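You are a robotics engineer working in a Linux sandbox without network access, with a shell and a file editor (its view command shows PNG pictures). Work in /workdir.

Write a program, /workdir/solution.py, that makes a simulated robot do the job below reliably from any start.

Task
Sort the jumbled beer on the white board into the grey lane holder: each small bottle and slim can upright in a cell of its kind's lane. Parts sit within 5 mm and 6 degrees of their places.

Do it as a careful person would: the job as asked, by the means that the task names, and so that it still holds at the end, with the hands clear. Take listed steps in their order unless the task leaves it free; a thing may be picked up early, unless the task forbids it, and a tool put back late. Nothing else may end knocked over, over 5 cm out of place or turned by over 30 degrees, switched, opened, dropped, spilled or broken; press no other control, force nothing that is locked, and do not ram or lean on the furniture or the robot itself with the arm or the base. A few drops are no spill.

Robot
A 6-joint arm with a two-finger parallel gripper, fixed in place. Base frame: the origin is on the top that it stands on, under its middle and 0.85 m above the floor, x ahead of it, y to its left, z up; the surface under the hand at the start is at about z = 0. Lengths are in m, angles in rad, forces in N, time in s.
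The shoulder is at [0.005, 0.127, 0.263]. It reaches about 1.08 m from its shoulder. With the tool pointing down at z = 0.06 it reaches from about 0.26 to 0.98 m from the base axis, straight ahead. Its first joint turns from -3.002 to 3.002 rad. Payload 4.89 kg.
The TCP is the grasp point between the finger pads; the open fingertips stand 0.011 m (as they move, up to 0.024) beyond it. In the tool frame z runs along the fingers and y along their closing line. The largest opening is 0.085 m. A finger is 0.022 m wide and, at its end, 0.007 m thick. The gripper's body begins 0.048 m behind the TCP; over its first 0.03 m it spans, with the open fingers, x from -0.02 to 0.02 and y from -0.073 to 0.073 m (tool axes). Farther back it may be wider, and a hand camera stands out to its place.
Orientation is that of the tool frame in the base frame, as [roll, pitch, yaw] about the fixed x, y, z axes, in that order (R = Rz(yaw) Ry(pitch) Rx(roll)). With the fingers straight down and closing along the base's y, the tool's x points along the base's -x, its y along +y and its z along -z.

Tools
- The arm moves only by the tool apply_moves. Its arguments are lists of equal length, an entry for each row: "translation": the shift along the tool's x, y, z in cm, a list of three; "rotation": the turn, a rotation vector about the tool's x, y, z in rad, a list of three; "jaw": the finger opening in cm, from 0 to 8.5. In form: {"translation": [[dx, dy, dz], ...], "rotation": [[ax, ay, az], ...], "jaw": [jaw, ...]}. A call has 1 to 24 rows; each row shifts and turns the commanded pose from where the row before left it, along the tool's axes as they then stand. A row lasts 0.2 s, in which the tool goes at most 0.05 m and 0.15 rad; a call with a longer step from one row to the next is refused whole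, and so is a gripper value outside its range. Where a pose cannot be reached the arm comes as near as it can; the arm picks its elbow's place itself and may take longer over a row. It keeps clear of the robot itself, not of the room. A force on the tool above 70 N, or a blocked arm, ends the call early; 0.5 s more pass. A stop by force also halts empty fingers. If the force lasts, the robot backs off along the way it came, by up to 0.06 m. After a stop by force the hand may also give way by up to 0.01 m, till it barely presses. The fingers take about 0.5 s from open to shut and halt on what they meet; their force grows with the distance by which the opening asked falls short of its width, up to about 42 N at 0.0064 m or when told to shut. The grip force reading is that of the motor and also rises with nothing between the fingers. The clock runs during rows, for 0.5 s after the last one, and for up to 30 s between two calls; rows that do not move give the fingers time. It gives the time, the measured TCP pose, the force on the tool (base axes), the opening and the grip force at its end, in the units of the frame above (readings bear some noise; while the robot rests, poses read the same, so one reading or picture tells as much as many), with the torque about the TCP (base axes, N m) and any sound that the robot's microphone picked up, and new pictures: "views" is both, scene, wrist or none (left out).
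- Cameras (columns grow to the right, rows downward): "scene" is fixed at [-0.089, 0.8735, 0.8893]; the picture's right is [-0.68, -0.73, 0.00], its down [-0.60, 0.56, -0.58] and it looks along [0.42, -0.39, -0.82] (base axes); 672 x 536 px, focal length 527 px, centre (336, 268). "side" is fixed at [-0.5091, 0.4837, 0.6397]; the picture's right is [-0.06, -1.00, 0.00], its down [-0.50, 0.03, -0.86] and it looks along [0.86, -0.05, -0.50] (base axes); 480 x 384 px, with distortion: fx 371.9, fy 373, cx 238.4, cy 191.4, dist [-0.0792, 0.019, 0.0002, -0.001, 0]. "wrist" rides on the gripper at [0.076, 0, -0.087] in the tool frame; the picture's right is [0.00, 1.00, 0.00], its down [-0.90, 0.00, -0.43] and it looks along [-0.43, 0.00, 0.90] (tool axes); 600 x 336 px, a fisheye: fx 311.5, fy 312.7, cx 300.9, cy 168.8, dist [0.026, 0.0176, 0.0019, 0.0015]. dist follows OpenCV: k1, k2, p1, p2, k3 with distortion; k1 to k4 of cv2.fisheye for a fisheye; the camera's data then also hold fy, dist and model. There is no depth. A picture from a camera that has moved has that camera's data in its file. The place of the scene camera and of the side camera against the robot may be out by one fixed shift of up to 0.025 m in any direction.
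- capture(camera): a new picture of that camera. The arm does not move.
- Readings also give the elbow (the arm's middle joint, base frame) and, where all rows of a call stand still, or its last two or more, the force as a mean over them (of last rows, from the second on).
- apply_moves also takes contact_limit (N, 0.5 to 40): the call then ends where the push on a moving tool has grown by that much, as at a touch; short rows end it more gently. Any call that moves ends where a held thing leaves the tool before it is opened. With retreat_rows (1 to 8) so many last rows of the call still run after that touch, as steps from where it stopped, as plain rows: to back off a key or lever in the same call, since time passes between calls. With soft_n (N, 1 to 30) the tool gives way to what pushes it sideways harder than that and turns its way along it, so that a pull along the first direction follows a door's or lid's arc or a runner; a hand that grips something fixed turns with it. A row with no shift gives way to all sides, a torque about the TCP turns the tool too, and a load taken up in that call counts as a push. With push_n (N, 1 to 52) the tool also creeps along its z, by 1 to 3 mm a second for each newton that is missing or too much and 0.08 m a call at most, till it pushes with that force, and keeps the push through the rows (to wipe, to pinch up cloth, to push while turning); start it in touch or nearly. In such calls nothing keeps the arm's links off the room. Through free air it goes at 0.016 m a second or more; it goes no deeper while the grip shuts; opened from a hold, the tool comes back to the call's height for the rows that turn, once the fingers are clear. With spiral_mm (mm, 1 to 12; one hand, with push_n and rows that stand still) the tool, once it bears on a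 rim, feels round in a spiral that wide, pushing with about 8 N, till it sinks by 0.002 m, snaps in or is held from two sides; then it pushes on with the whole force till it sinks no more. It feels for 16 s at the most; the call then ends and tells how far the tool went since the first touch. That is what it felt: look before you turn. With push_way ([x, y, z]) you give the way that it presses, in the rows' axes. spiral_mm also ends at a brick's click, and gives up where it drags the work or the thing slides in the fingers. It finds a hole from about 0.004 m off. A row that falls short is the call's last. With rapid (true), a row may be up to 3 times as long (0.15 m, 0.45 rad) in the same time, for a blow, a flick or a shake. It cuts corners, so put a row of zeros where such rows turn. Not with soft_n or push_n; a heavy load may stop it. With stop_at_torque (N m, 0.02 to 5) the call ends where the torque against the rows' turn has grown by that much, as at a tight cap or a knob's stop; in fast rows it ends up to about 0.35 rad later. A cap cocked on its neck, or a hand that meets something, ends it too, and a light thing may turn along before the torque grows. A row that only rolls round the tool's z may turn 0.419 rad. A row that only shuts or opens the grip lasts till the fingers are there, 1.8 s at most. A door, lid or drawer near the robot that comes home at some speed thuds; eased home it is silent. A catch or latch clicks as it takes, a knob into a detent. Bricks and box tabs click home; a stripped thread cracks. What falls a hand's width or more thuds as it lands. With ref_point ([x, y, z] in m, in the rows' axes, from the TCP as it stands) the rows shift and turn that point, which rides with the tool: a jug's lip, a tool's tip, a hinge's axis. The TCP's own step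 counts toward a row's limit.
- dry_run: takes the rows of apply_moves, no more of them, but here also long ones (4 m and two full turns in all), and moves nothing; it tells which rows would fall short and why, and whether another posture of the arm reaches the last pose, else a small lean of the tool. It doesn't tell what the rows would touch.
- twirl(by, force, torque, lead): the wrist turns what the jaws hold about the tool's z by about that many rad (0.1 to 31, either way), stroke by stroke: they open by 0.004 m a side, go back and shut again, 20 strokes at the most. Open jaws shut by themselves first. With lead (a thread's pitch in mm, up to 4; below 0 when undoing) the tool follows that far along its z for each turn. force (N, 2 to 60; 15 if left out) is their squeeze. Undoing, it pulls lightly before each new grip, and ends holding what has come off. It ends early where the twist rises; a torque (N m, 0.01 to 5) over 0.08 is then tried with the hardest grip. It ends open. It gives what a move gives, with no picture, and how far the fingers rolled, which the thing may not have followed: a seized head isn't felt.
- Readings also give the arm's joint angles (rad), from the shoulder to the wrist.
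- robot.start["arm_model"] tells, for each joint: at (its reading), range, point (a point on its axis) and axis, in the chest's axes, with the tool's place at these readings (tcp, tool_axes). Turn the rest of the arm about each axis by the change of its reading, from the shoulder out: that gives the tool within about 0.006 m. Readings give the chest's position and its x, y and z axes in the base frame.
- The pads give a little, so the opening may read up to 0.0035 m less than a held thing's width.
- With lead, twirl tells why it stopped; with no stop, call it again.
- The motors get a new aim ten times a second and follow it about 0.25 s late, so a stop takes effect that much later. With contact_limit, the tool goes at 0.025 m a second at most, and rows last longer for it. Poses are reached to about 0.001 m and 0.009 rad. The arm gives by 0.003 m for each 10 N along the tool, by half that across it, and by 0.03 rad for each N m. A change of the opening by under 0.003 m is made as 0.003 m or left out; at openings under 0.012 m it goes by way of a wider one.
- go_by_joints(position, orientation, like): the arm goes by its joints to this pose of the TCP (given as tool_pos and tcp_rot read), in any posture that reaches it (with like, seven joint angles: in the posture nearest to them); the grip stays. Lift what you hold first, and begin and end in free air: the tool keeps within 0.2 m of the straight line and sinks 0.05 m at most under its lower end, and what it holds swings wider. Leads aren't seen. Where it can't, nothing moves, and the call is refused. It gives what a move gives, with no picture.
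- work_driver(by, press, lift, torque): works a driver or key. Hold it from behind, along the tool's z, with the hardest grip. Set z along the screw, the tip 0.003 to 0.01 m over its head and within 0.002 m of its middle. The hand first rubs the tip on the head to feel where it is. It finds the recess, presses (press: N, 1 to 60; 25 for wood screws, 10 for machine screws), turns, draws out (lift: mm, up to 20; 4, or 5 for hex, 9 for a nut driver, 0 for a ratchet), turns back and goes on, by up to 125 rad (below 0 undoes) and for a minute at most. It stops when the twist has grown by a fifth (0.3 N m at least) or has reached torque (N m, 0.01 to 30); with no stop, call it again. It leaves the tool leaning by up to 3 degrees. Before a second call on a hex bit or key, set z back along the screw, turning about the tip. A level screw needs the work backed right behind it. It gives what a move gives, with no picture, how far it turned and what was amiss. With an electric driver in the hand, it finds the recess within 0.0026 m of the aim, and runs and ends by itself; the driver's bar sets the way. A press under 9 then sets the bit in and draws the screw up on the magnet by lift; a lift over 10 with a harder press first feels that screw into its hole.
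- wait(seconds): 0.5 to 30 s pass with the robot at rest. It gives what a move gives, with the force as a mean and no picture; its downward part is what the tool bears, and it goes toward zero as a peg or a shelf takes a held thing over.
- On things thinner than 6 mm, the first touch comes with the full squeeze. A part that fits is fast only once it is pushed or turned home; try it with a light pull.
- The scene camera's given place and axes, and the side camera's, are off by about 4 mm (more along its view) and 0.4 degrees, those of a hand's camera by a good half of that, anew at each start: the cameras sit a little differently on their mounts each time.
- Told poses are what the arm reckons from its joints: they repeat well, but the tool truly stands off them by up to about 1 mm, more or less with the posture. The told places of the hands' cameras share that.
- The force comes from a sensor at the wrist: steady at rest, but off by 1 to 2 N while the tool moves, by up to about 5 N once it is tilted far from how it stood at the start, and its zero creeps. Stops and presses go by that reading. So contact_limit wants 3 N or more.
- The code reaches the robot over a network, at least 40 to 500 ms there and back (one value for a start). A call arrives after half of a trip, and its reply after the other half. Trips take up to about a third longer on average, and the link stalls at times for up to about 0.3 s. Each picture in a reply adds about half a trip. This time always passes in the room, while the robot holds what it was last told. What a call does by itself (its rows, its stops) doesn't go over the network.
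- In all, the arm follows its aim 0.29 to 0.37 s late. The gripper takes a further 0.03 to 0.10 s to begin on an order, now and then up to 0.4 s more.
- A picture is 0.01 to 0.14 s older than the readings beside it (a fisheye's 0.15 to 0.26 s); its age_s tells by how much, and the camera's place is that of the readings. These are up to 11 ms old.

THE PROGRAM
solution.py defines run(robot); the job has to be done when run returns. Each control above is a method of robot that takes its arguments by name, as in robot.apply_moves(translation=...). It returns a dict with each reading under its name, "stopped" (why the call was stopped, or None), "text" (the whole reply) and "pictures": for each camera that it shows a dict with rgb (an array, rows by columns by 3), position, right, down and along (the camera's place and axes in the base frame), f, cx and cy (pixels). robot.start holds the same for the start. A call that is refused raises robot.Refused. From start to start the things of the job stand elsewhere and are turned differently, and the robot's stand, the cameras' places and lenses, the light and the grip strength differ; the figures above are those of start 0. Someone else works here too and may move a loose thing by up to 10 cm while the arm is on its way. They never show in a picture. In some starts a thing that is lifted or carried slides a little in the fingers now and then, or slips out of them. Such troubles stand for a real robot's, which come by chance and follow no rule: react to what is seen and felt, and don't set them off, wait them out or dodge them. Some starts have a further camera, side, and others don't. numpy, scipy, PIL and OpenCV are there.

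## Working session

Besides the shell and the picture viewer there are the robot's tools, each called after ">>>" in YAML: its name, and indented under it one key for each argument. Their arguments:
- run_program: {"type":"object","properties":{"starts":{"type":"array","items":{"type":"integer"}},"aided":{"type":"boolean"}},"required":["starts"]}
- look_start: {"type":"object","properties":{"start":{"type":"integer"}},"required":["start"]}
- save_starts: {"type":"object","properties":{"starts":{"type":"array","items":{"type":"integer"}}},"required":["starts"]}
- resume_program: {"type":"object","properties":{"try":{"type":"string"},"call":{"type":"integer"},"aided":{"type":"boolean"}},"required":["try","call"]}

Start 0 reads:
time_s: 0.0
tool_pos: [0.3454, 0.2684, 0.3565]
tcp_rot: [-3.142, 0.0, -3.141]
ft_force: [0.0, 0.0, 0.0]
torque: [0.0, 0.0, 0.0]
gripper_width: 0.0853
finger_force: 0.0
joint angles: [0.407, -0.279, 0.0, 2.037, 1.758, 1.571, 0.407]
elbow: [-0.05, -0.0399, 0.672]
chest position: [0.0, -0.0001, 0.263]
chest axes: [[1.0, -0.0002, 0.0], [0.0002, 1.0, 0.0], [0.0, 0.0, 1.0]]
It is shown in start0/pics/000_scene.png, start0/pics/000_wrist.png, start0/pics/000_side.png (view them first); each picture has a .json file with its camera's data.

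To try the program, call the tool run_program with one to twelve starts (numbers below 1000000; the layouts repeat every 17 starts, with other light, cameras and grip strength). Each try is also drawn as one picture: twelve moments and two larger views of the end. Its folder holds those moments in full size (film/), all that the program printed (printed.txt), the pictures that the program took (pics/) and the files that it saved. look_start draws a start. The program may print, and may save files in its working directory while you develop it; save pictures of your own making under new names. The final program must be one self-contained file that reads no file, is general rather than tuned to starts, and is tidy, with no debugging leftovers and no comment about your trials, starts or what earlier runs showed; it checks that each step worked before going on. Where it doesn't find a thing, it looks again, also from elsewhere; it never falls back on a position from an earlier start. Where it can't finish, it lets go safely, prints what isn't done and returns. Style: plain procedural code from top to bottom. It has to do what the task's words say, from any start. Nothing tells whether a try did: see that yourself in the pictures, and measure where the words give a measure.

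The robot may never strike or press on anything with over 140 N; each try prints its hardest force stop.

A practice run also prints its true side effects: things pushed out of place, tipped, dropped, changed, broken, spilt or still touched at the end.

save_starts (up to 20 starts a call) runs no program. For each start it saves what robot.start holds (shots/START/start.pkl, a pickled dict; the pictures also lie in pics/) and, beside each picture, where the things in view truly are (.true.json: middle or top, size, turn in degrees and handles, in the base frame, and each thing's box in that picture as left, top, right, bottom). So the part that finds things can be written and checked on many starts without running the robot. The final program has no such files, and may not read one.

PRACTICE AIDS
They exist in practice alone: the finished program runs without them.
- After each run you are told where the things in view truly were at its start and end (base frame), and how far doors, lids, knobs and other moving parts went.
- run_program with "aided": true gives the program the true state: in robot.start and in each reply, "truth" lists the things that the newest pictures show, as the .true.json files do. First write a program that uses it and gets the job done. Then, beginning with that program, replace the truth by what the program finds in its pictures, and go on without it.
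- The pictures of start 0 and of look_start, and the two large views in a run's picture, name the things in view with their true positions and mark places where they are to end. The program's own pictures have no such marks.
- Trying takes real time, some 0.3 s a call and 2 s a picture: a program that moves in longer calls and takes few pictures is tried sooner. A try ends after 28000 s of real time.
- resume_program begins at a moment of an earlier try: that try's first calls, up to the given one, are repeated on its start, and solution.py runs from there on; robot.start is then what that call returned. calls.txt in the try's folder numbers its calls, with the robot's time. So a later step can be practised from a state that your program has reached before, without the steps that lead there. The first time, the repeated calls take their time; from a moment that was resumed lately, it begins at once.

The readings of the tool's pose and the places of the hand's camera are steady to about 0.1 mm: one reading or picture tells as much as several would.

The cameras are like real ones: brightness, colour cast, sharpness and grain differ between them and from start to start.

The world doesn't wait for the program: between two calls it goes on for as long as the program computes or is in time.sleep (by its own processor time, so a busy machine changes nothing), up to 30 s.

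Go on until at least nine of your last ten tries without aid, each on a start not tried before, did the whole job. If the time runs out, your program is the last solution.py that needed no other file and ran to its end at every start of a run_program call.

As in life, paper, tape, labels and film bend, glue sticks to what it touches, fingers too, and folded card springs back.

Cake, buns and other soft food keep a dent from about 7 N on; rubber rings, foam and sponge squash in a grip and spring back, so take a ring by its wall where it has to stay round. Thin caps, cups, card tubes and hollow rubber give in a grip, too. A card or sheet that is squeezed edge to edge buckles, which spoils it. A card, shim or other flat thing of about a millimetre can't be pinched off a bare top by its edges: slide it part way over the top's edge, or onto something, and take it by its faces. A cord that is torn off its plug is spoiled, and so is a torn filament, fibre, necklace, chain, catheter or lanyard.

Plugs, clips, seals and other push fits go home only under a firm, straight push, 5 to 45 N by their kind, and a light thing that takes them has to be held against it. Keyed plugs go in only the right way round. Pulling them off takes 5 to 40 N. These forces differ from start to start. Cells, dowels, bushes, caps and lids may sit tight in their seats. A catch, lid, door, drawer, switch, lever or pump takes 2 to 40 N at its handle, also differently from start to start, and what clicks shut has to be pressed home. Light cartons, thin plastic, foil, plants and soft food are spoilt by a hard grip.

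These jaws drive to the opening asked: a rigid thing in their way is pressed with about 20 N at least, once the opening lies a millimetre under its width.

```bash
cd /workdir; ls -laR . | head -50; for f in start0/pics/*.json; do echo $f; cat $f; echo; done; nproc; free -g; python3 -V
```

```text
.:
total 16
drwxr-xr-x  4 agent agent 4096 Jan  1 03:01 .
drwxr-xr-x 22 root  root  4096 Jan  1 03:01 ..
drwxr-xr-x  2 agent agent 4096 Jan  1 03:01 pics
drwxr-xr-x  3 agent agent 4096 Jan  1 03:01 start0

./pics:
total 8
drwxr-xr-x 2 agent agent 4096 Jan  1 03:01 .
drwxr-xr-x 4 agent agent 4096 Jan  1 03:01 ..

./start0:
total 12
drwxr-xr-x 3 agent agent 4096 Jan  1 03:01 .
drwxr-xr-x 4 agent agent 4096 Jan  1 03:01 ..
drwxr-xr-x 2 agent agent 4096 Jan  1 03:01 pics

./start0/pics:
total 1080
drwxr-xr-x 2 agent agent   4096 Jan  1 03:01 .
drwxr-xr-x 3 agent agent   4096 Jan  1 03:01 ..
-rw-r--r-- 1 agent agent    199 Jan  1  1970 000_scene.json
-rw-r--r-- 1 agent agent 533930 Jan  1  1970 000_scene.png
-rw-r--r-- 1 agent agent    275 Jan  1  1970 000_side.json
-rw-r--r-- 1 agent agent 279481 Jan  1  1970 000_side.png
-rw-r--r-- 1 agent agent    268 Jan  1  1970 000_wrist.json
-rw-r--r-- 1 agent agent 263858 Jan  1  1970 000_wrist.png
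start0/pics/000_scene.json
{"position": [-0.089, 0.8735, 0.8893], "right": [-0.6808, -0.7325, 0.0], "down": [-0.5984, 0.5561, -0.5767], "along": [0.4225, -0.3926, -0.8169], "f": 527.4, "cx": 336.0, "cy": 268.0, "age_s": 0.075}
start0/pics/000_side.json
{"position": [-0.5091, 0.4837, 0.6397], "right": [-0.0614, -0.9981, 0.0], "down": [-0.5039, 0.031, -0.8632], "along": [0.8616, -0.053, -0.5048], "f": 371.9, "cx": 238.4, "cy": 191.4, "fy": 373.0, "dist": [-0.0792, 0.019, 0.0002, -0.001, 0], "model": "radial", "age_s": 0.075}
start0/pics/000_wrist.json
{"position": [0.2691, 0.2691, 0.445], "right": [0.0002, 1.0, 0.0006], "down": [0.9027, -0.0005, 0.4304], "along": [0.4304, 0.0005, -0.9027], "f": 311.5, "cx": 300.9, "cy": 168.8, "fy": 312.7, "dist": [0.026, 0.0176, 0.0019, 0.0015], "model": "fisheye", "age_s": 0.173}
2
               total        used        free      shared  buff/cache   available
Mem:               3           0           3           0           0           3
Swap:              0           0           0
Python 3.13.15
```

View /workdir/start0/pics/000_scene.png

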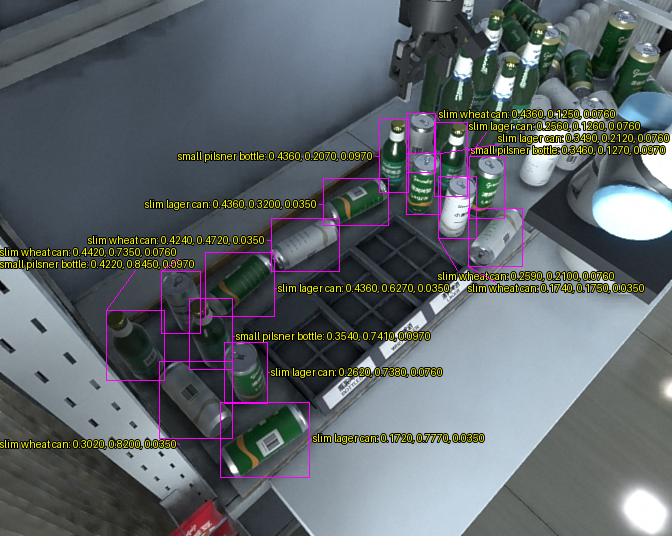

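View /workdir/start0/pics/000_wrist.png

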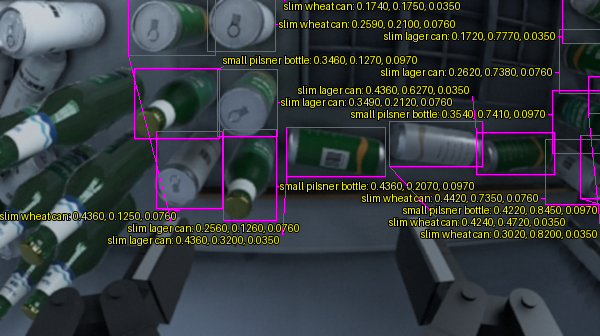

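View /workdir/start0/pics/000_side.png

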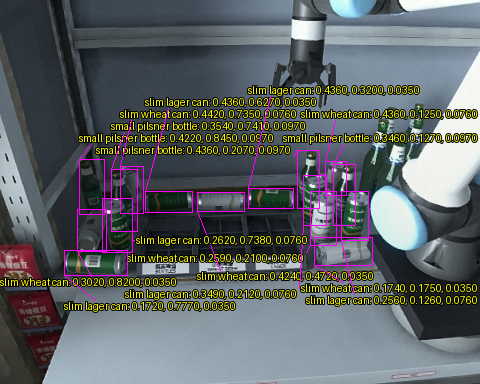

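>>> save_starts:
  starts: [0,1,2,3,4,5,6,7,8,9,10,11,12,13,14,15,16]

```text
shots/0: start.pkl, pics/000_scene.true.json, pics/000_wrist.true.json, pics/000_side.true.json
shots/1: start.pkl, pics/000_scene.true.json, pics/000_wrist.true.json, pics/000_side.true.json
shots/2: start.pkl, pics/000_scene.true.json, pics/000_wrist.true.json, pics/000_side.true.json
shots/3: start.pkl, pics/000_scene.true.json, pics/000_wrist.true.json, pics/000_side.true.json
shots/4: start.pkl, pics/000_scene.true.json, pics/000_wrist.true.json, pics/000_side.true.json
shots/5: start.pkl, pics/000_scene.true.json, pics/000_wrist.true.json, pics/000_side.true.json
shots/6: start.pkl, pics/000_scene.true.json, pics/000_wrist.true.json, pics/000_side.true.json
shots/7: start.pkl, pics/000_scene.true.json, pics/000_wrist.true.json, pics/000_side.true.json
shots/8: start.pkl, pics/000_scene.true.json, pics/000_wrist.true.json, pics/000_side.true.json
shots/9: start.pkl, pics/000_scene.true.json, pics/000_wrist.true.json, pics/000_side.true.json
shots/10: start.pkl, pics/000_scene.true.json, pics/000_wrist.true.json, pics/000_side.true.json
shots/11: start.pkl, pics/000_scene.true.json, pics/000_wrist.true.json, pics/000_side.true.json
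shots/12: start.pkl, pics/000_scene.true.json, pics/000_wrist.true.json, pics/000_side.true.json
shots/13: start.pkl, pics/000_scene.true.json, pics/000_wrist.true.json, pics/000_side.true.json
shots/14: start.pkl, pics/000_scene.true.json, pics/000_wrist.true.json, pics/000_side.true.json
shots/15: start.pkl, pics/000_scene.true.json, pics/000_wrist.true.json, pics/000_side.true.json
shots/16: start.pkl, pics/000_scene.true.json, pics/000_wrist.true.json, pics/000_side.true.json
```

>>> look_start:
  start: 1

```text
time_s: 0.0
tool_pos: [0.5171, 0.1652, 0.2626]
tcp_rot: [3.141, 0.0, 3.141]
ft_force: [0.0, 0.0, 0.0]
torque: [0.0, 0.0, 0.0]
gripper_width: 0.0852
finger_force: 0.1
joint angles: [0.066, 0.049, 0.0, 2.007, 2.056, 1.571, 0.066]
elbow: [0.08, 0.008, 0.6879]
chest position: [-0.0001, -0.0002, 0.263]
chest axes: [[1.0, 0.0, 0.0], [0.0, 1.0, 0.0], [0.0, 0.0, 1.0]]
pictures: runs/002_start1/pics/000_scene.png, runs/002_start1/pics/000_wrist.png, runs/002_start1/pics/000_side.png
```

```bash
cd /workdir; ls -R shots/0 runs; cat shots/0/pics/000_scene.true.json; python3 -c "
import pickle,pprint
s=pickle.load(open('shots/0/start.pkl','rb'))
for k,v in s.items():
    if k=='pictures':
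        for c,p in v.items(): print(c,{a:(b if a!='rgb' else b.shape) for a,b in p.items()})
    else: print(k,v)
"; pip list 2>/dev/null; which gcc g++ cc clang
```

```text
runs:
002_start1

runs/002_start1:
pics

runs/002_start1/pics:
000_scene.json
000_scene.png
000_side.json
000_side.png
000_wrist.json
000_wrist.png

shots/0:
pics
start.pkl

shots/0/pics:
000_scene.json
000_scene.png
000_scene.true.json
000_side.json
000_side.png
000_side.true.json
000_wrist.json
000_wrist.png
000_wrist.true.json
{"time_s": 0.0, "things": [{"name": "small pilsner bottle", "centre": [0.436, 0.207, 0.097], "size": [0.055, 0.055, 0.175], "yaw": -150.0, "tilt": 0, "foot_top_z": [0.009, 0.184], "box": [379, 119, 408, 192]}, {"name": "small pilsner bottle", "centre": [0.346, 0.127, 0.097], "size": [0.055, 0.055, 0.175], "yaw": -103.0, "tilt": 0, "foot_top_z": [0.009, 0.184], "box": [434, 122, 467, 196]}, {"name": "small pilsner bottle", "centre": [0.422, 0.845, 0.097], "size": [0.055, 0.055, 0.175], "yaw": 169.0, "tilt": 0, "foot_top_z": [0.009, 0.184], "box": [106, 310, 164, 380]}, {"name": "small pilsner bottle", "centre": [0.354, 0.741, 0.097], "size": [0.055, 0.055, 0.175], "yaw": -9.0, "tilt": 0, "foot_top_z": [0.009, 0.184], "box": [189, 298, 232, 369]}, {"name": "slim wheat can", "centre": [0.442, 0.735, 0.076], "size": [0.053, 0.053, 0.134], "yaw": -150.0, "tilt": 0, "foot_top_z": [0.009, 0.143], "box": [161, 271, 200, 333]}, {"name": "slim wheat can", "centre": [0.259, 0.21, 0.076], "size": [0.053, 0.053, 0.134], "yaw": -103.0, "tilt": 0, "foot_top_z": [0.009, 0.143], "box": [438, 176, 476, 238]}, {"name": "slim wheat can", "centre": [0.424, 0.472, 0.035], "size": [0.053, 0.053, 0.134], "yaw": 174.0, "tilt": 90, "foot_top_z": [-0.002, 0.073], "box": [271, 218, 339, 271]}, {"name":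 "slim wheat can", "centre": [0.174, 0.175, 0.035], "size": [0.053, 0.053, 0.134], "yaw": -172.0, "tilt": 90, "foot_top_z": [0.006, 0.065], "box": [468, 208, 522, 266]}, {"name": "slim wheat can", "centre": [0.302, 0.82, 0.035], "size": [0.053, 0.053, 0.134], "yaw": 93.0, "tilt": 90, "foot_top_z": [-0.002, 0.073], "box": [159, 361, 232, 438]}, {"name": "slim wheat can", "centre": [0.436, 0.125, 0.076], "size": [0.053, 0.053, 0.134], "yaw": 85.0, "tilt": 0, "foot_top_z": [0.009, 0.143], "box": [406, 113, 435, 172]}, {"name": "slim lager can", "centre": [0.349, 0.212, 0.076], "size": [0.053, 0.053, 0.134], "yaw": -150.0, "tilt": 0, "foot_top_z": [0.009, 0.143], "box": [406, 153, 440, 214]}, {"name": "slim lager can", "centre": [0.256, 0.126, 0.076], "size": [0.053, 0.053, 0.134], "yaw": -103.0, "tilt": 0, "foot_top_z": [0.009, 0.143], "box": [469, 156, 504, 218]}, {"name": "slim lager can", "centre": [0.262, 0.738, 0.076], "size": [0.053, 0.053, 0.134], "yaw": -56.0, "tilt": 0, "foot_top_z": [0.009, 0.143], "box": [224, 342, 267, 403]}, {"name": "slim lager can", "centre": [0.436, 0.627, 0.035], "size": [0.053, 0.053, 0.134], "yaw": 6.0, "tilt": 90, "foot_top_z": [0.006, 0.065], "box": [205, 252, 274, 316]}, {"name": "slim lager can", "centre": [0.436, 0.32, 0.035], "size": [0.053, 0.053, 0.134], "yaw": -9.0, "tilt": 90, "foot_top_z": [-0.002, 0.073], "box": [323, 178, 388, 225]}, {"name": "slim lager can", "centre": [0.172, 0.777, 0.035], "size": [0.053, 0.053, 0.134], "yaw": 173.0, "tilt": 90, "foot_top_z": [0.006, 0.065], "box": [220, 402, 309, 477]}]}stopped None
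text time_s: 0.0
tool_pos: [0.3454, 0.2684, 0.3565]
tcp_rot: [-3.142, 0.0, -3.141]
ft_force: [0.0, 0.0, 0.0]
torque: [0.0, 0.0, 0.0]
gripper_width: 0.0853
finger_force: 0.0
joint angles: [0.407, -0.279, 0.0, 2.037, 1.758, 1.571, 0.407]
elbow: [-0.05, -0.0399, 0.672]
chest position: [0.0, -0.0001, 0.263]
chest axes: [[1.0, -0.0002, 0.0], [0.0002, 1.0, 0.0], [0.0, 0.0, 1.0]]
time_s 0.0
tool_pos [0.3454, 0.2684, 0.3565]
tcp_rot [-3.142, 0.0, -3.141]
ft_force [0.0, 0.0, 0.0]
torque [0.0, 0.0, 0.0]
gripper_width 0.0853
finger_force 0.0
joint angles [0.407, -0.279, 0.0, 2.037, 1.758, 1.571, 0.407]
elbow [-0.05, -0.0399, 0.672]
chest position [0.0, -0.0001, 0.263]
chest axes [[1.0, -0.0002, 0.0], [0.0002, 1.0, 0.0], [0.0, 0.0, 1.0]]
scene {'position': array([-0.089 ,  0.8735,  0.8893]), 'right': array([-0.6808, -0.7325,  0.    ]), 'down': array([-0.5984,  0.5561, -0.5767]), 'along': array([ 0.4225, -0.3926, -0.8169]), 'f': 527.4, 'cx': 336.0, 'cy': 268.0, 'age_s': 0.075, 'rgb': (536, 672, 3)}
wrist {'position': array([0.2691, 0.2691, 0.445 ]), 'right': array([2.e-04, 1.e+00, 6.e-04]), 'down': array([ 9.027e-01, -5.000e-04,  4.304e-01]), 'along': array([ 4.304e-01,  5.000e-04, -9.027e-01]), 'f': 311.5, 'cx': 300.9, 'cy': 168.8, 'fy': 312.7, 'dist': array([0.026 , 0.0176, 0.0019, 0.0015]), 'model': 'fisheye', 'age_s': 0.173, 'rgb': (336, 600, 3)}
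side {'position': array([-0.5091,  0.4837,  0.6397]), 'right': array([-0.0614, -0.9981,  0.    ]), 'down': array([-0.5039,  0.031 , -0.8632]), 'along': array([ 0.8616, -0.053 , -0.5048]), 'f': 371.9, 'cx': 238.4, 'cy': 191.4, 'fy': 373.0, 'dist': array([-0.0792,  0.019 ,  0.0002, -0.001 ,  0.    ]), 'model': 'radial', 'age_s': 0.075, 'rgb': (384, 480, 3)}
arm_model {'at': [0.40631, -0.27873, 0.0, 2.03662, 1.75755, 1.57045, 0.40631], 'range': [[-2.96706, 2.96706], [-1.65806, 1.95477], [0.0, 0.0], [0.03491, 2.86234], [-1.15192, 4.76475], [-2.96706, 2.96706], [-3.05433, 3.05433]], 'point': [[0.06, 0.0, 0.0], [0.0055, 0.1268, 0.0], [0.0055, 0.1268, 0.0], [-0.0502, -0.0398, 0.4086], [0.3036, 0.1124, 0.3357], [0.2534, 0.2291, 0.3357], [0.3453, 0.2686, 0.2357]], 'axis': [[0.0, 0.0, 1.0], [-0.3952, 0.9186, 0.0], [0.0, 0.0, 0.0], [-0.3952, 0.9186, 0.0], [0.3952, -0.9186, 0.0], [-0.9186, -0.3952, 0.0003], [-0.0004, 0.0001, -1.0]], 'slides': [False, False, False, False, False, False, False], 'tcp': [0.3452, 0.2687, 0.0936], 'tool_axes': [[-1.0, 0.0001, 0.0004], [0.0001, 1.0, 0.0001], [-0.0004, 0.0001, -1.0]]}which: no gcc in (/usr/local/sbin:/usr/local/bin:/usr/sbin:/usr/bin:/sbin:/bin)
which: no g++ in (/usr/local/sbin:/usr/local/bin:/usr/sbin:/usr/bin:/sbin:/bin)
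which: no cc in (/usr/local/sbin:/usr/local/bin:/usr/sbin:/usr/bin:/sbin:/bin)
which: no clang in (/usr/local/sbin:/usr/local/bin:/usr/sbin:/usr/bin:/sbin:/bin)
```

View /workdir/runs/002_start1/pics/000_scene.png

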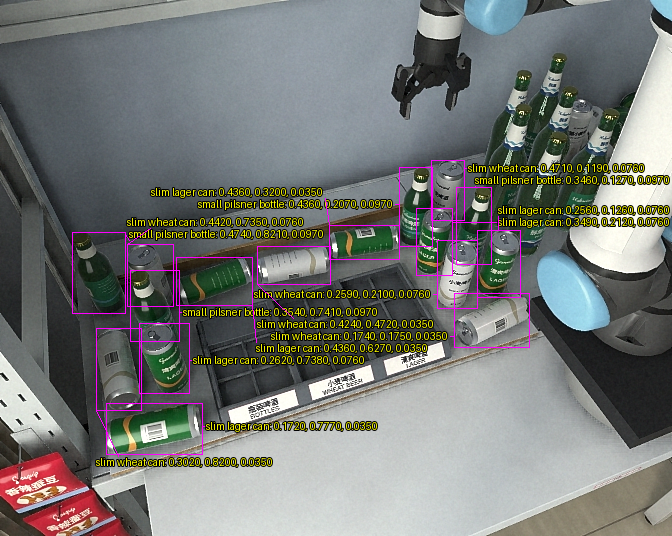

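```bash
cd /workdir; python3 -c "
import json,pickle
for i in range(17):
    s=pickle.load(open(f'shots/{i}/start.pkl','rb'))
    print('==',i,s['tool_pos'],s['tcp_rot'],list(s['pictures']),s['pictures']['scene']['position'],s['pictures']['scene']['rgb'].shape,s['pictures']['wrist']['rgb'].shape,s['pictures']['wrist']['f'],s['pictures']['wrist']['model'] if 'model' in s['pictures']['wrist'] else None, s['chest position'])
    t=json.load(open(f'shots/{i}/pics/000_scene.true.json'))
    for o in t['things']: print('  ',o['name'],o['centre'],o['size'],o['yaw'],o['tilt'])
" > /tmp/all.txt; grep == /tmp/all.txt; head -120 /tmp/all.txt
python3 -c "
import cv2,numpy as np,scipy
print(cv2.__version__,np.__version__,scipy.__version__)
ims=[cv2.resize(cv2.imread(f'shots/{i}/pics/000_scene.png'),(672,536)) for i in range(17)]+[np.zeros((536,672,3),np.uint8)]
for k in range(3):
    a=ims[6*k:6*k+6]
    cv2.imwrite(f'/tmp/m{k}.png',np.vstack([np.hstack(a[:3]),np.hstack(a[3:])]))
"
```

```text
== 0 [0.3454, 0.2684, 0.3565] [-3.142, 0.0, -3.141] ['scene', 'wrist', 'side'] [-0.089   0.8735  0.8893] (536, 672, 3) (336, 600, 3) 311.5 fisheye [0.0, -0.0001, 0.263]
== 1 [0.5171, 0.1652, 0.2626] [3.141, 0.0, 3.141] ['scene', 'wrist', 'side'] [-0.2967  0.6565  0.859 ] (536, 672, 3) (336, 600, 3) 311.5 fisheye [-0.0001, -0.0002, 0.263]
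== 2 [0.0545, 0.5868, 0.2648] [3.141, 0.0, -3.141] ['scene', 'wrist', 'side'] [ 0.5574 -0.1637  0.8903] (536, 672, 3) (336, 600, 3) 311.5 fisheye [-0.0001, -0.0, 0.2631]
== 3 [0.1857, 0.4895, 0.3444] [3.141, 0.0, -3.142] ['scene', 'wrist', 'side'] [-0.258   0.3803  0.9162] (536, 672, 3) (336, 600, 3) 311.5 fisheye [0.0, -0.0, 0.263]
== 4 [-0.0537, 0.5665, 0.2562] [3.141, 0.0, -3.142] ['scene', 'wrist', 'side'] [ 0.3425 -0.3902  0.6817] (536, 672, 3) (336, 600, 3) 311.5 fisheye [0.0001, -0.0, 0.2631]
== 5 [0.1056, 0.4864, 0.3453] [-3.142, 0.0, -3.141] ['scene', 'wrist', 'side'] [-0.4417  0.588   0.7029] (536, 672, 3) (336, 600, 3) 311.5 fisheye [-0.0001, -0.0, 0.2631]
== 6 [0.0054, 0.5636, 0.3099] [3.142, 0.0, -3.142] ['scene', 'wrist', 'side'] [ 0.5213 -0.1832  0.8953] (536, 672, 3) (336, 600, 3) 311.5 fisheye [-0.0, 0.0001, 0.263]
== 7 [0.5414, 0.1437, 0.348] [-3.142, 0.0, 3.142] ['scene', 'wrist', 'side'] [-0.384   1.0002  1.0788] (536, 672, 3) (336, 600, 3) 311.5 fisheye [-0.0001, -0.0001, 0.263]
== 8 [0.3752, 0.2235, 0.2731] [-3.141, 0.0, -3.142] ['scene', 'wrist', 'side'] [-0.1209  0.8058  0.9196] (536, 672, 3) (336, 600, 3) 311.5 fisheye [0.0001, -0.0, 0.2628]
== 9 [0.4843, 0.2391, 0.299] [3.141, 0.0, -3.141] ['scene', 'wrist', 'side'] [-0.2086  0.5969  0.9422] (536, 672, 3) (336, 600, 3) 311.5 fisheye [0.0001, 0.0001, 0.263]
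== 10 [0.3691, 0.296, 0.3451] [-3.142, -0.002, -3.142] ['scene', 'wrist', 'side'] [-0.3186  0.7307  0.8426] (536, 672, 3) (336, 600, 3) 311.5 fisheye [-0.0001, 0.0001, 0.2632]
== 11 [0.3077, 0.394, 0.3162] [-3.141, 0.0, -3.141] ['scene', 'wrist', 'side'] [-0.3456  0.5393  0.8133] (536, 672, 3) (336, 600, 3) 311.5 fisheye [0.0001, 0.0002, 0.2631]
== 12 [0.2081, 0.5553, 0.3183] [-3.141, 0.0, 3.138] ['scene', 'wrist', 'side'] [-0.3256  0.9299  0.6606] (536, 672, 3) (336, 600, 3) 311.5 fisheye [0.0001, 0.0001, 0.263]
== 13 [0.1346, 0.476, 0.3368] [3.142, 0.0, 3.141] ['scene', 'wrist', 'side'] [ 0.4635 -0.1615  0.9349] (536, 672, 3) (336, 600, 3) 311.5 fisheye [0.0003, -0.0, 0.263]
== 14 [0.3234, 0.4422, 0.331] [-3.141, -0.001, -3.141] ['scene', 'wrist', 'side'] [-0.1648  0.8553  0.8592] (536, 672, 3) (336, 600, 3) 311.5 fisheye [0.0, 0.0002, 0.2631]
== 15 [0.107, 0.6177, 0.2766] [3.141, 0.0, -3.142] ['scene', 'wrist', 'side'] [-0.4549  0.6857  0.6606] (536, 672, 3) (336, 600, 3) 311.5 fisheye [0.0, 0.0001, 0.2629]
== 16 [0.5342, 0.1096, 0.3426] [-3.142, 0.001, 3.136] ['scene', 'wrist', 'side'] [-0.2533  0.9126  0.7258] (536, 672, 3) (336, 600, 3) 311.5 fisheye [-0.0001, 0.0002, 0.2631]
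== 0 [0.3454, 0.2684, 0.3565] [-3.142, 0.0, -3.141] ['scene', 'wrist', 'side'] [-0.089   0.8735  0.8893] (536, 672, 3) (336, 600, 3) 311.5 fisheye [0.0, -0.0001, 0.263]
   small pilsner bottle [0.436, 0.207, 0.097] [0.055, 0.055, 0.175] -150.0 0
   small pilsner bottle [0.346, 0.127, 0.097] [0.055, 0.055, 0.175] -103.0 0
   small pilsner bottle [0.422, 0.845, 0.097] [0.055, 0.055, 0.175] 169.0 0
   small pilsner bottle [0.354, 0.741, 0.097] [0.055, 0.055, 0.175] -9.0 0
   slim wheat can [0.442, 0.735, 0.076] [0.053, 0.053, 0.134] -150.0 0
   slim wheat can [0.259, 0.21, 0.076] [0.053, 0.053, 0.134] -103.0 0
   slim wheat can [0.424, 0.472, 0.035] [0.053, 0.053, 0.134] 174.0 90
   slim wheat can [0.174, 0.175, 0.035] [0.053, 0.053, 0.134] -172.0 90
   slim wheat can [0.302, 0.82, 0.035] [0.053, 0.053, 0.134] 93.0 90
   slim wheat can [0.436, 0.125, 0.076] [0.053, 0.053, 0.134] 85.0 0
   slim lager can [0.349, 0.212, 0.076] [0.053, 0.053, 0.134] -150.0 0
   slim lager can [0.256, 0.126, 0.076] [0.053, 0.053, 0.134] -103.0 0
   slim lager can [0.262, 0.738, 0.076] [0.053, 0.053, 0.134] -56.0 0
   slim lager can [0.436, 0.627, 0.035] [0.053, 0.053, 0.134] 6.0 90
   slim lager can [0.436, 0.32, 0.035] [0.053, 0.053, 0.134] -9.0 90
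   slim lager can [0.172, 0.777, 0.035] [0.053, 0.053, 0.134] 173.0 90
== 1 [0.5171, 0.1652, 0.2626] [3.141, 0.0, 3.141] ['scene', 'wrist', 'side'] [-0.2967  0.6565  0.859 ] (536, 672, 3) (336, 600, 3) 311.5 fisheye [-0.0001, -0.0002, 0.263]
   small pilsner bottle [0.436, 0.207, 0.097] [0.055, 0.055, 0.175] -150.0 0
   small pilsner bottle [0.346, 0.127, 0.097] [0.055, 0.055, 0.175] -103.0 0
   small pilsner bottle [0.474, 0.821, 0.097] [0.055, 0.055, 0.175] 72.0 0
   small pilsner bottle [0.354, 0.741, 0.097] [0.055, 0.055, 0.175] -9.0 0
   slim wheat can [0.442, 0.735, 0.076] [0.053, 0.053, 0.134] -150.0 0
   slim wheat can [0.259, 0.21, 0.076] [0.053, 0.053, 0.134] -103.0 0
   slim wheat can [0.424, 0.472, 0.035] [0.053, 0.053, 0.134] 174.0 90
   slim wheat can [0.174, 0.175, 0.035] [0.053, 0.053, 0.134] -172.0 90
   slim wheat can [0.302, 0.82, 0.035] [0.053, 0.053, 0.134] 93.0 90
   slim wheat can [0.471, 0.119, 0.076] [0.053, 0.053, 0.134] -160.0 0
   slim lager can [0.349, 0.212, 0.076] [0.053, 0.053, 0.134] -150.0 0
   slim lager can [0.256, 0.126, 0.076] [0.053, 0.053, 0.134] -103.0 0
   slim lager can [0.262, 0.738, 0.076] [0.053, 0.053, 0.134] -56.0 0
   slim lager can [0.436, 0.627, 0.035] [0.053, 0.053, 0.134] 6.0 90
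   slim lager can [0.436, 0.32, 0.035] [0.053, 0.053, 0.134] -9.0 90
   slim lager can [0.172, 0.777, 0.035] [0.053, 0.053, 0.134] 173.0 90
== 2 [0.0545, 0.5868, 0.2648] [3.141, 0.0, -3.141] ['scene', 'wrist', 'side'] [ 0.5574 -0.1637  0.8903] (536, 672, 3) (336, 600, 3) 311.5 fisheye [-0.0001, -0.0, 0.2631]
   small pilsner bottle [0.436, 0.207, 0.097] [0.055, 0.055, 0.175] -150.0 0
   small pilsner bottle [0.346, 0.127, 0.097] [0.055, 0.055, 0.175] -103.0 0
   small pilsner bottle [0.439, 0.82, 0.097] [0.055, 0.055, 0.175] -56.0 0
   small pilsner bottle [0.354, 0.741, 0.097] [0.055, 0.055, 0.175] -9.0 0
   slim wheat can [0.442, 0.735, 0.076] [0.053, 0.053, 0.134] -150.0 0
   slim wheat can [0.259, 0.21, 0.076] [0.053, 0.053, 0.134] -103.0 0
   slim wheat can [0.424, 0.472, 0.035] [0.053, 0.053, 0.134] 174.0 90
   slim wheat can [0.174, 0.175, 0.035] [0.053, 0.053, 0.134] -172.0 90
   slim wheat can [0.302, 0.82, 0.035] [0.053, 0.053, 0.134] 93.0 90
   slim wheat can [0.467, 0.116, 0.076] [0.053, 0.053, 0.134] -150.0 0
   slim lager can [0.349, 0.212, 0.076] [0.053, 0.053, 0.134] -150.0 0
   slim lager can [0.256, 0.126, 0.076] [0.053, 0.053, 0.134] -103.0 0
   slim lager can [0.262, 0.738, 0.076] [0.053, 0.053, 0.134] -56.0 0
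   slim lager can [0.436, 0.627, 0.035] [0.053, 0.053, 0.134] 6.0 90
   slim lager can [0.436, 0.32, 0.035] [0.053, 0.053, 0.134] -9.0 90
   slim lager can [0.172, 0.777, 0.035] [0.053, 0.053, 0.134] 173.0 90
== 3 [0.1857, 0.4895, 0.3444] [3.141, 0.0, -3.142] ['scene', 'wrist', 'side'] [-0.258   0.3803  0.9162] (536, 672, 3) (336, 600, 3) 311.5 fisheye [0.0, -0.0, 0.263]
   small pilsner bottle [0.547, 0.137, 0.088] [0.055, 0.055, 0.175] -13.0 0
   small pilsner bottle [0.335, 0.145, 0.097] [0.055, 0.055, 0.175] -89.0 0
   small pilsner bottle [0.417, 0.87, 0.095] [0.055, 0.055, 0.175] 86.0 10
   small pilsner bottle [0.354, 0.741, 0.097] [0.055, 0.055, 0.175] -9.0 0
   slim wheat can [0.442, 0.735, 0.076] [0.053, 0.053, 0.134] -150.0 0
   slim wheat can [0.259, 0.21, 0.076] [0.053, 0.053, 0.134] -103.0 0
   slim wheat can [0.424, 0.472, 0.035] [0.053, 0.053, 0.134] 174.0 90
   slim wheat can [0.174, 0.175, 0.035] [0.053, 0.053, 0.134] -172.0 90
   slim wheat can [0.302, 0.82, 0.035] [0.053, 0.053, 0.134] 93.0 90
   slim wheat can [0.436, 0.125, 0.076] [0.053, 0.053, 0.134] 85.0 0
   slim lager can [0.541, 0.302, 0.067] [0.053, 0.053, 0.134] -172.0 0
   slim lager can [0.256, 0.126, 0.076] [0.053, 0.053, 0.134] -103.0 0
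   slim lager can [0.262, 0.738, 0.076] [0.053, 0.053, 0.134] -56.0 0
   slim lager can [0.436, 0.627, 0.035] [0.053, 0.053, 0.134] 6.0 90
   slim lager can [0.436, 0.32, 0.035] [0.053, 0.053, 0.134] -9.0 90
   slim lager can [0.172, 0.777, 0.035] [0.053, 0.053, 0.134] 173.0 90
== 4 [-0.0537, 0.5665, 0.2562] [3.141, 0.0, -3.142] ['scene', 'wrist', 'side'] [ 0.3425 -0.3902  0.6817] (536, 672, 3) (336, 600, 3) 311.5 fisheye [0.0001, -0.0, 0.2631]
   small pilsner bottle [0.436, 0.207, 0.097] [0.055, 0.055, 0.175] -150.0 0
   small pilsner bottle [0.346, 0.127, 0.097] [0.055, 0.055, 0.175] -103.0 0
   small pilsner bottle [0.439, 0.82, 0.097] [0.055, 0.055, 0.175] -56.0 0
   small pilsner bottle [0.354, 0.741, 0.097] [0.055, 0.055, 0.175] -9.0 0
   slim wheat can [0.442, 0.735, 0.076] [0.053, 0.053, 0.134] -150.0 0
   slim wheat can [0.259, 0.21, 0.076] [0.053, 0.053, 0.134] -103.0 0
   slim wheat can [0.424, 0.472, 0.035] [0.053, 0.053, 0.134] 174.0 90
   slim wheat can [0.174, 0.175, 0.035] [0.053, 0.053, 0.134] -172.0 90
   slim wheat can [0.302, 0.82, 0.035] [0.053, 0.053, 0.134] 93.0 90
   slim wheat can [0.436, 0.125, 0.076] [0.053, 0.053, 0.134] 85.0 0
   slim lager can [0.349, 0.212, 0.076] [0.053, 0.053, 0.134] -150.0 0
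   slim lager can [0.265, 0.128, 0.076] [0.053, 0.053, 0.134] -28.0 0
   slim lager can [0.262, 0.738, 0.076] [0.053, 0.053, 0.134] -56.0 0
   slim lager can [0.436, 0.627, 0.035] [0.053, 0.053, 0.134] 6.0 90
   slim lager can [0.436, 0.32, 0.035] [0.053, 0.053, 0.134] -9.0 90
   slim lager can [0.172, 0.777, 0.035] [0.053, 0.053, 0.134] 173.0 90
== 5 [0.1056, 0.4864, 0.3453] [-3.142, 0.0, -3.141] ['scene', 'wrist', 'side'] [-0.4417  0.588   0.7029] (536, 672, 3) (336, 600, 3) 311.5 fisheye [-0.0001, -0.0, 0.2631]
   small pilsner bottle [0.436, 0.207, 0.097] [0.055, 0.055, 0.175] -150.0 0
   small pilsner bottle [0.346, 0.109, 0.097] [0.055, 0.055, 0.175] 55.0 0
   small pilsner bottle [0.439, 0.768, 0.097] [0.055, 0.055, 0.175] 42.0 0
   small pilsner bottle [0.354, 0.741, 0.097] [0.055, 0.055, 0.175] -9.0 0
   slim wheat can [0.545, 0.729, 0.067] [0.053, 0.053, 0.134] -78.0 0
   slim wheat can [0.259, 0.21, 0.076] [0.053, 0.053, 0.134] -103.0 0
   slim wheat can [0.424, 0.472, 0.035] [0.053, 0.053, 0.134] 174.0 90
   slim wheat can [0.174, 0.175, 0.035] [0.053, 0.053, 0.134] -172.0 90
   slim wheat can [0.302, 0.82, 0.035] [0.053, 0.053, 0.134] 93.0 90
   slim wheat can [0.436, 0.105, 0.076] [0.053, 0.053, 0.134] -9.0 0
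   slim lager can [0.349, 0.212, 0.076] [0.053, 0.053, 0.134] -150.0 0
   slim lager can [0.256, 0.126, 0.076] [0.053, 0.053, 0.134] -103.0 0
   slim lager can [0.262, 0.738, 0.076] [0.053, 0.053, 0.134] -56.0 0
   slim lager can [0.436, 0.627, 0.035] [0.053, 0.053, 0.134] 6.0 90
   slim lager can [0.436, 0.32, 0.035] [0.053, 0.053, 0.134] -9.0 90
   slim lager can [0.172, 0.777, 0.035] [0.053, 0.053, 0.134] 173.0 90
== 6 [0.0054, 0.5636, 0.3099] [3.142, 0.0, -3.142] ['scene', 'wrist', 'side'] [ 0.5213 -0.1832  0.8953] (536, 672, 3) (336, 600, 3) 311.5 fisheye [-0.0, 0.0001, 0.263]
   small pilsner bottle [0.436, 0.207, 0.097] [0.055, 0.055, 0.175] -150.0 0
   small pilsner bottle [0.346, 0.127, 0.097] [0.055, 0.055, 0.175] -103.0 0
   small pilsner bottle [0.439, 0.82, 0.097] [0.055, 0.055, 0.175] -56.0 0
   small pilsner bottle [0.354, 0.741, 0.097] [0.055, 0.055, 0.175] -9.0 0
   slim wheat can [0.442, 0.735, 0.076] [0.053, 0.053, 0.134] -150.0 0
   slim wheat can [0.566, 0.278, 0.067] [0.053, 0.053, 0.134] 158.0 0
   slim wheat can [0.424, 0.472, 0.035] [0.053, 0.053, 0.134] 174.0 90
   slim wheat can [0.174, 0.175, 0.035] [0.053, 0.053, 0.134] -172.0 90
   slim wheat can [0.302, 0.82, 0.035] [0.053, 0.053, 0.134] 93.0 90
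   slim wheat can [0.436, 0.125, 0.076] [0.053, 0.053, 0.134] 85.0 0
   slim lager can [0.32, 0.226, 0.076] [0.053, 0.053, 0.134] 81.0 0
   slim lager can [0.253, 0.107, 0.076] [0.053, 0.053, 0.134] -86.0 0
   slim lager can [0.262, 0.738, 0.076] [0.053, 0.053, 0.134] -56.0 0
   slim lager can [0.436, 0.627, 0.035] [0.053, 0.053, 0.134] 6.0 90
   slim lager can [0.436, 0.32, 0.035] [0.053, 0.053, 0.134] -9.0 90
   slim lager can [0.172, 0.777, 0.035] [0.053, 0.053, 0.134] 173.0 90
== 7 [0.5414, 0.1437, 0.348] [-3.142, 0.0, 3.142] ['scene', 'wrist', 'side'] [-0.384   1.0002  1.0788] (536, 672, 3) (336, 600, 3) 311.5 fisheye [-0.0001, -0.0001, 0.263]
4.12.0 2.3.5 1.16.1
```

View /tmp/m0.png

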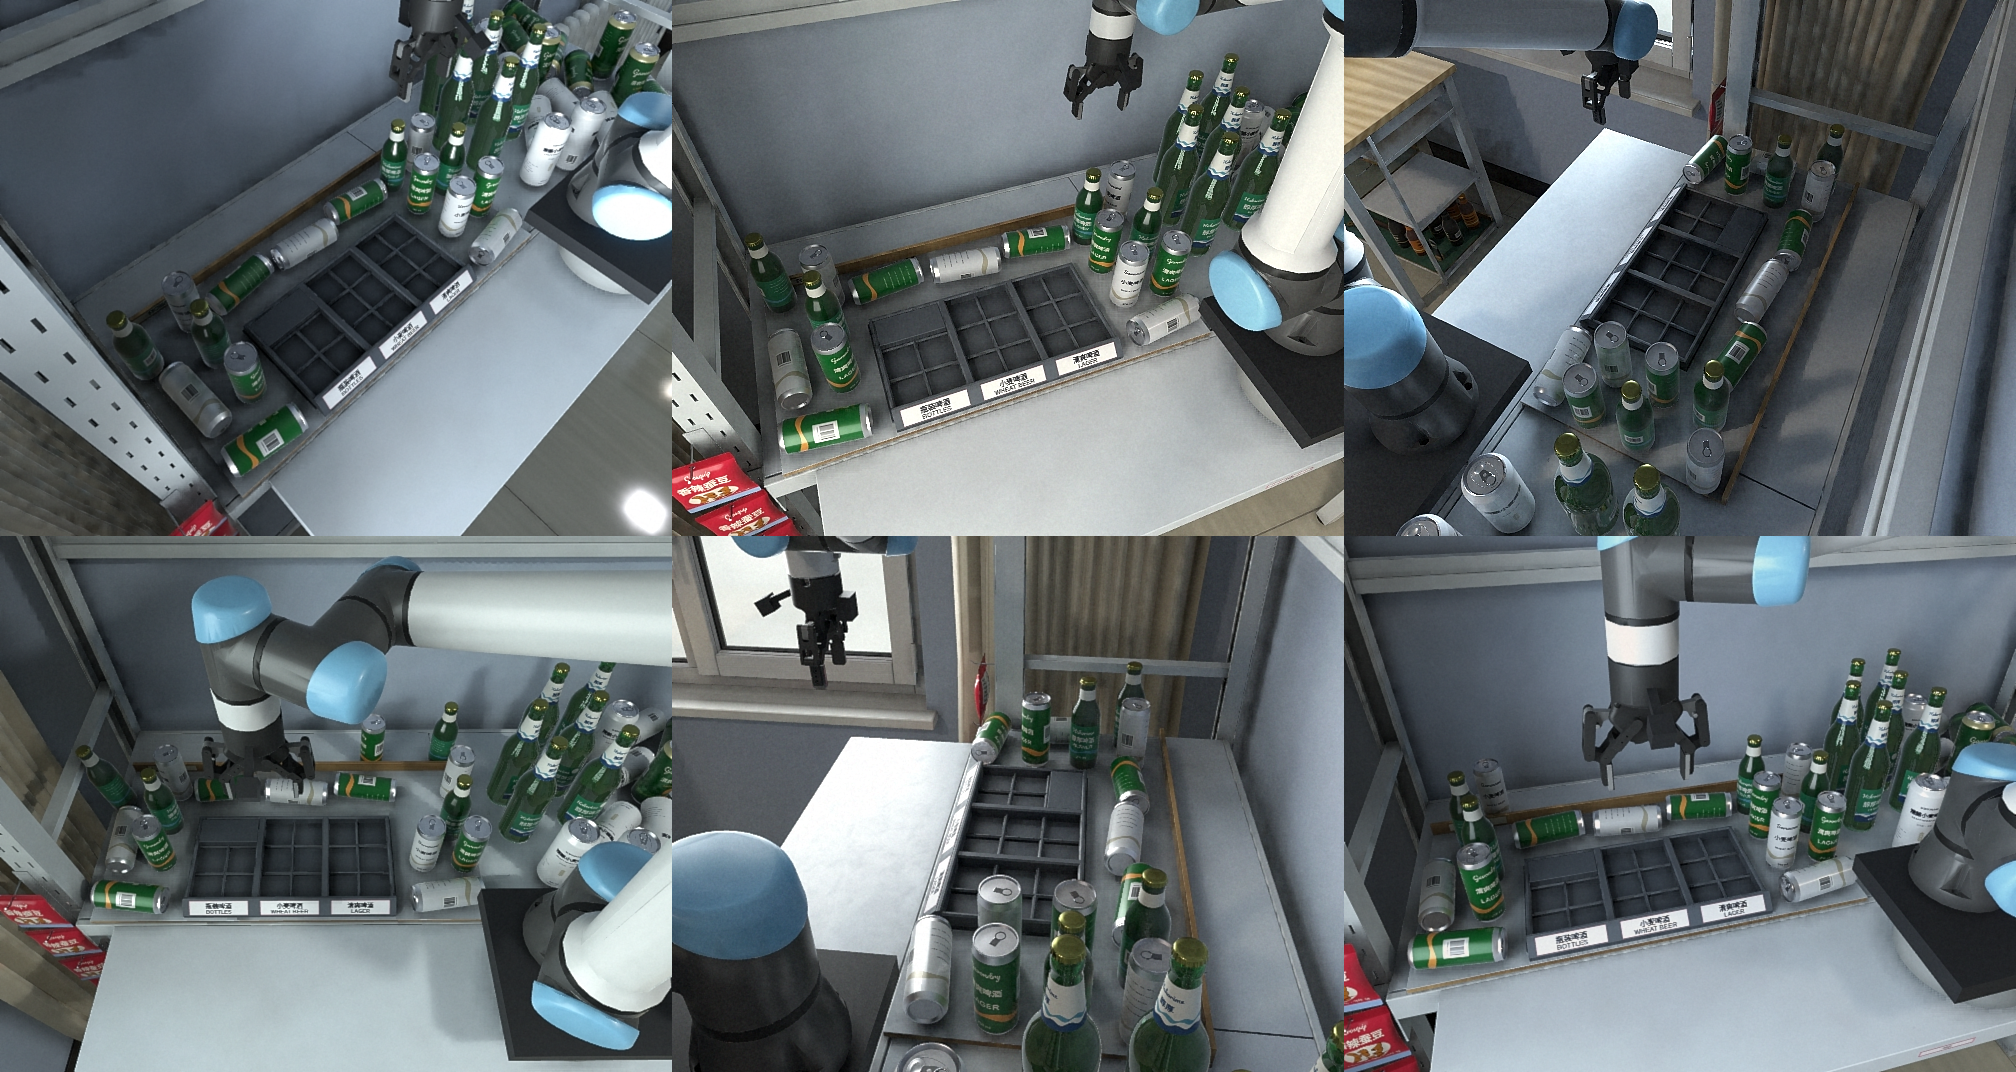

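```bash
cd /workdir; python3 -c "
import json,pickle
base=json.load(open('shots/0/pics/000_scene.true.json'))['things']
for i in range(17):
    allt={}
    for c in ['scene','side','wrist']:
        for o in json.load(open(f'shots/{i}/pics/000_{c}.true.json'))['things']: allt[(o['name'],tuple(o['centre']))]=o
    print('==',i,len(allt))
    for o in allt.values():
        if not any(b['name']==o['name'] and b['centre']==o['centre'] for b in base): print('  ',o['name'],o['centre'],o['size'],o['yaw'],o['tilt'])
"
```

```text
== 0 16
== 1 16
   small pilsner bottle [0.474, 0.821, 0.097] [0.055, 0.055, 0.175] 72.0 0
   slim wheat can [0.471, 0.119, 0.076] [0.053, 0.053, 0.134] -160.0 0
== 2 16
   small pilsner bottle [0.439, 0.82, 0.097] [0.055, 0.055, 0.175] -56.0 0
   slim wheat can [0.467, 0.116, 0.076] [0.053, 0.053, 0.134] -150.0 0
== 3 16
   small pilsner bottle [0.547, 0.137, 0.088] [0.055, 0.055, 0.175] -13.0 0
   small pilsner bottle [0.335, 0.145, 0.097] [0.055, 0.055, 0.175] -89.0 0
   small pilsner bottle [0.417, 0.87, 0.095] [0.055, 0.055, 0.175] 86.0 10
   slim lager can [0.541, 0.302, 0.067] [0.053, 0.053, 0.134] -172.0 0
== 4 16
   small pilsner bottle [0.439, 0.82, 0.097] [0.055, 0.055, 0.175] -56.0 0
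   slim lager can [0.265, 0.128, 0.076] [0.053, 0.053, 0.134] -28.0 0
== 5 16
   small pilsner bottle [0.346, 0.109, 0.097] [0.055, 0.055, 0.175] 55.0 0
   small pilsner bottle [0.439, 0.768, 0.097] [0.055, 0.055, 0.175] 42.0 0
   slim wheat can [0.545, 0.729, 0.067] [0.053, 0.053, 0.134] -78.0 0
   slim wheat can [0.436, 0.105, 0.076] [0.053, 0.053, 0.134] -9.0 0
== 6 16
   small pilsner bottle [0.439, 0.82, 0.097] [0.055, 0.055, 0.175] -56.0 0
   slim wheat can [0.566, 0.278, 0.067] [0.053, 0.053, 0.134] 158.0 0
   slim lager can [0.32, 0.226, 0.076] [0.053, 0.053, 0.134] 81.0 0
   slim lager can [0.253, 0.107, 0.076] [0.053, 0.053, 0.134] -86.0 0
== 7 16
   small pilsner bottle [0.548, 0.257, 0.088] [0.055, 0.055, 0.175] -23.0 0
   small pilsner bottle [0.342, 0.118, 0.097] [0.055, 0.055, 0.175] 33.0 0
   small pilsner bottle [0.439, 0.82, 0.097] [0.055, 0.055, 0.175] -56.0 0
   small pilsner bottle [0.548, 0.696, 0.088] [0.055, 0.055, 0.175] -149.0 0
   slim wheat can [0.567, 0.123, 0.067] [0.053, 0.053, 0.134] -121.0 0
== 8 16
   small pilsner bottle [0.439, 0.82, 0.097] [0.055, 0.055, 0.175] -56.0 0
   slim wheat can [0.471, 0.116, 0.076] [0.053, 0.053, 0.134] 107.0 0
== 9 16
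   small pilsner bottle [0.334, 0.128, 0.097] [0.055, 0.055, 0.175] -13.0 0
   small pilsner bottle [0.454, 0.837, 0.097] [0.055, 0.055, 0.175] 35.0 0
   slim wheat can [0.479, 0.739, 0.076] [0.053, 0.053, 0.134] -172.0 0
== 10 16
   small pilsner bottle [0.454, 0.87, 0.095] [0.055, 0.055, 0.175] -14.0 9
   slim wheat can [0.436, 0.116, 0.076] [0.053, 0.053, 0.134] 131.0 0
== 11 16
   small pilsner bottle [0.474, 0.846, 0.097] [0.055, 0.055, 0.175] -104.0 0
   slim wheat can [0.457, 0.122, 0.076] [0.053, 0.053, 0.134] 167.0 0
   slim wheat can [0.542, 0.14, 0.067] [0.053, 0.053, 0.134] -176.0 0
== 12 16
   small pilsner bottle [0.419, 0.87, 0.095] [0.055, 0.055, 0.175] 104.0 10
   slim wheat can [0.473, 0.76, 0.076] [0.053, 0.053, 0.134] -125.0 0
== 13 16
   small pilsner bottle [0.47, 0.847, 0.097] [0.055, 0.055, 0.175] -170.0 0
   slim wheat can [0.546, 0.763, 0.067] [0.053, 0.053, 0.134] 0.0 0
   slim lager can [0.252, 0.732, 0.076] [0.053, 0.053, 0.134] 1.0 0
== 14 16
   small pilsner bottle [0.439, 0.82, 0.097] [0.055, 0.055, 0.175] -56.0 0
== 15 16
   small pilsner bottle [0.439, 0.82, 0.097] [0.055, 0.055, 0.175] -56.0 0
== 16 16
   small pilsner bottle [0.439, 0.82, 0.097] [0.055, 0.055, 0.175] -56.0 0
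```

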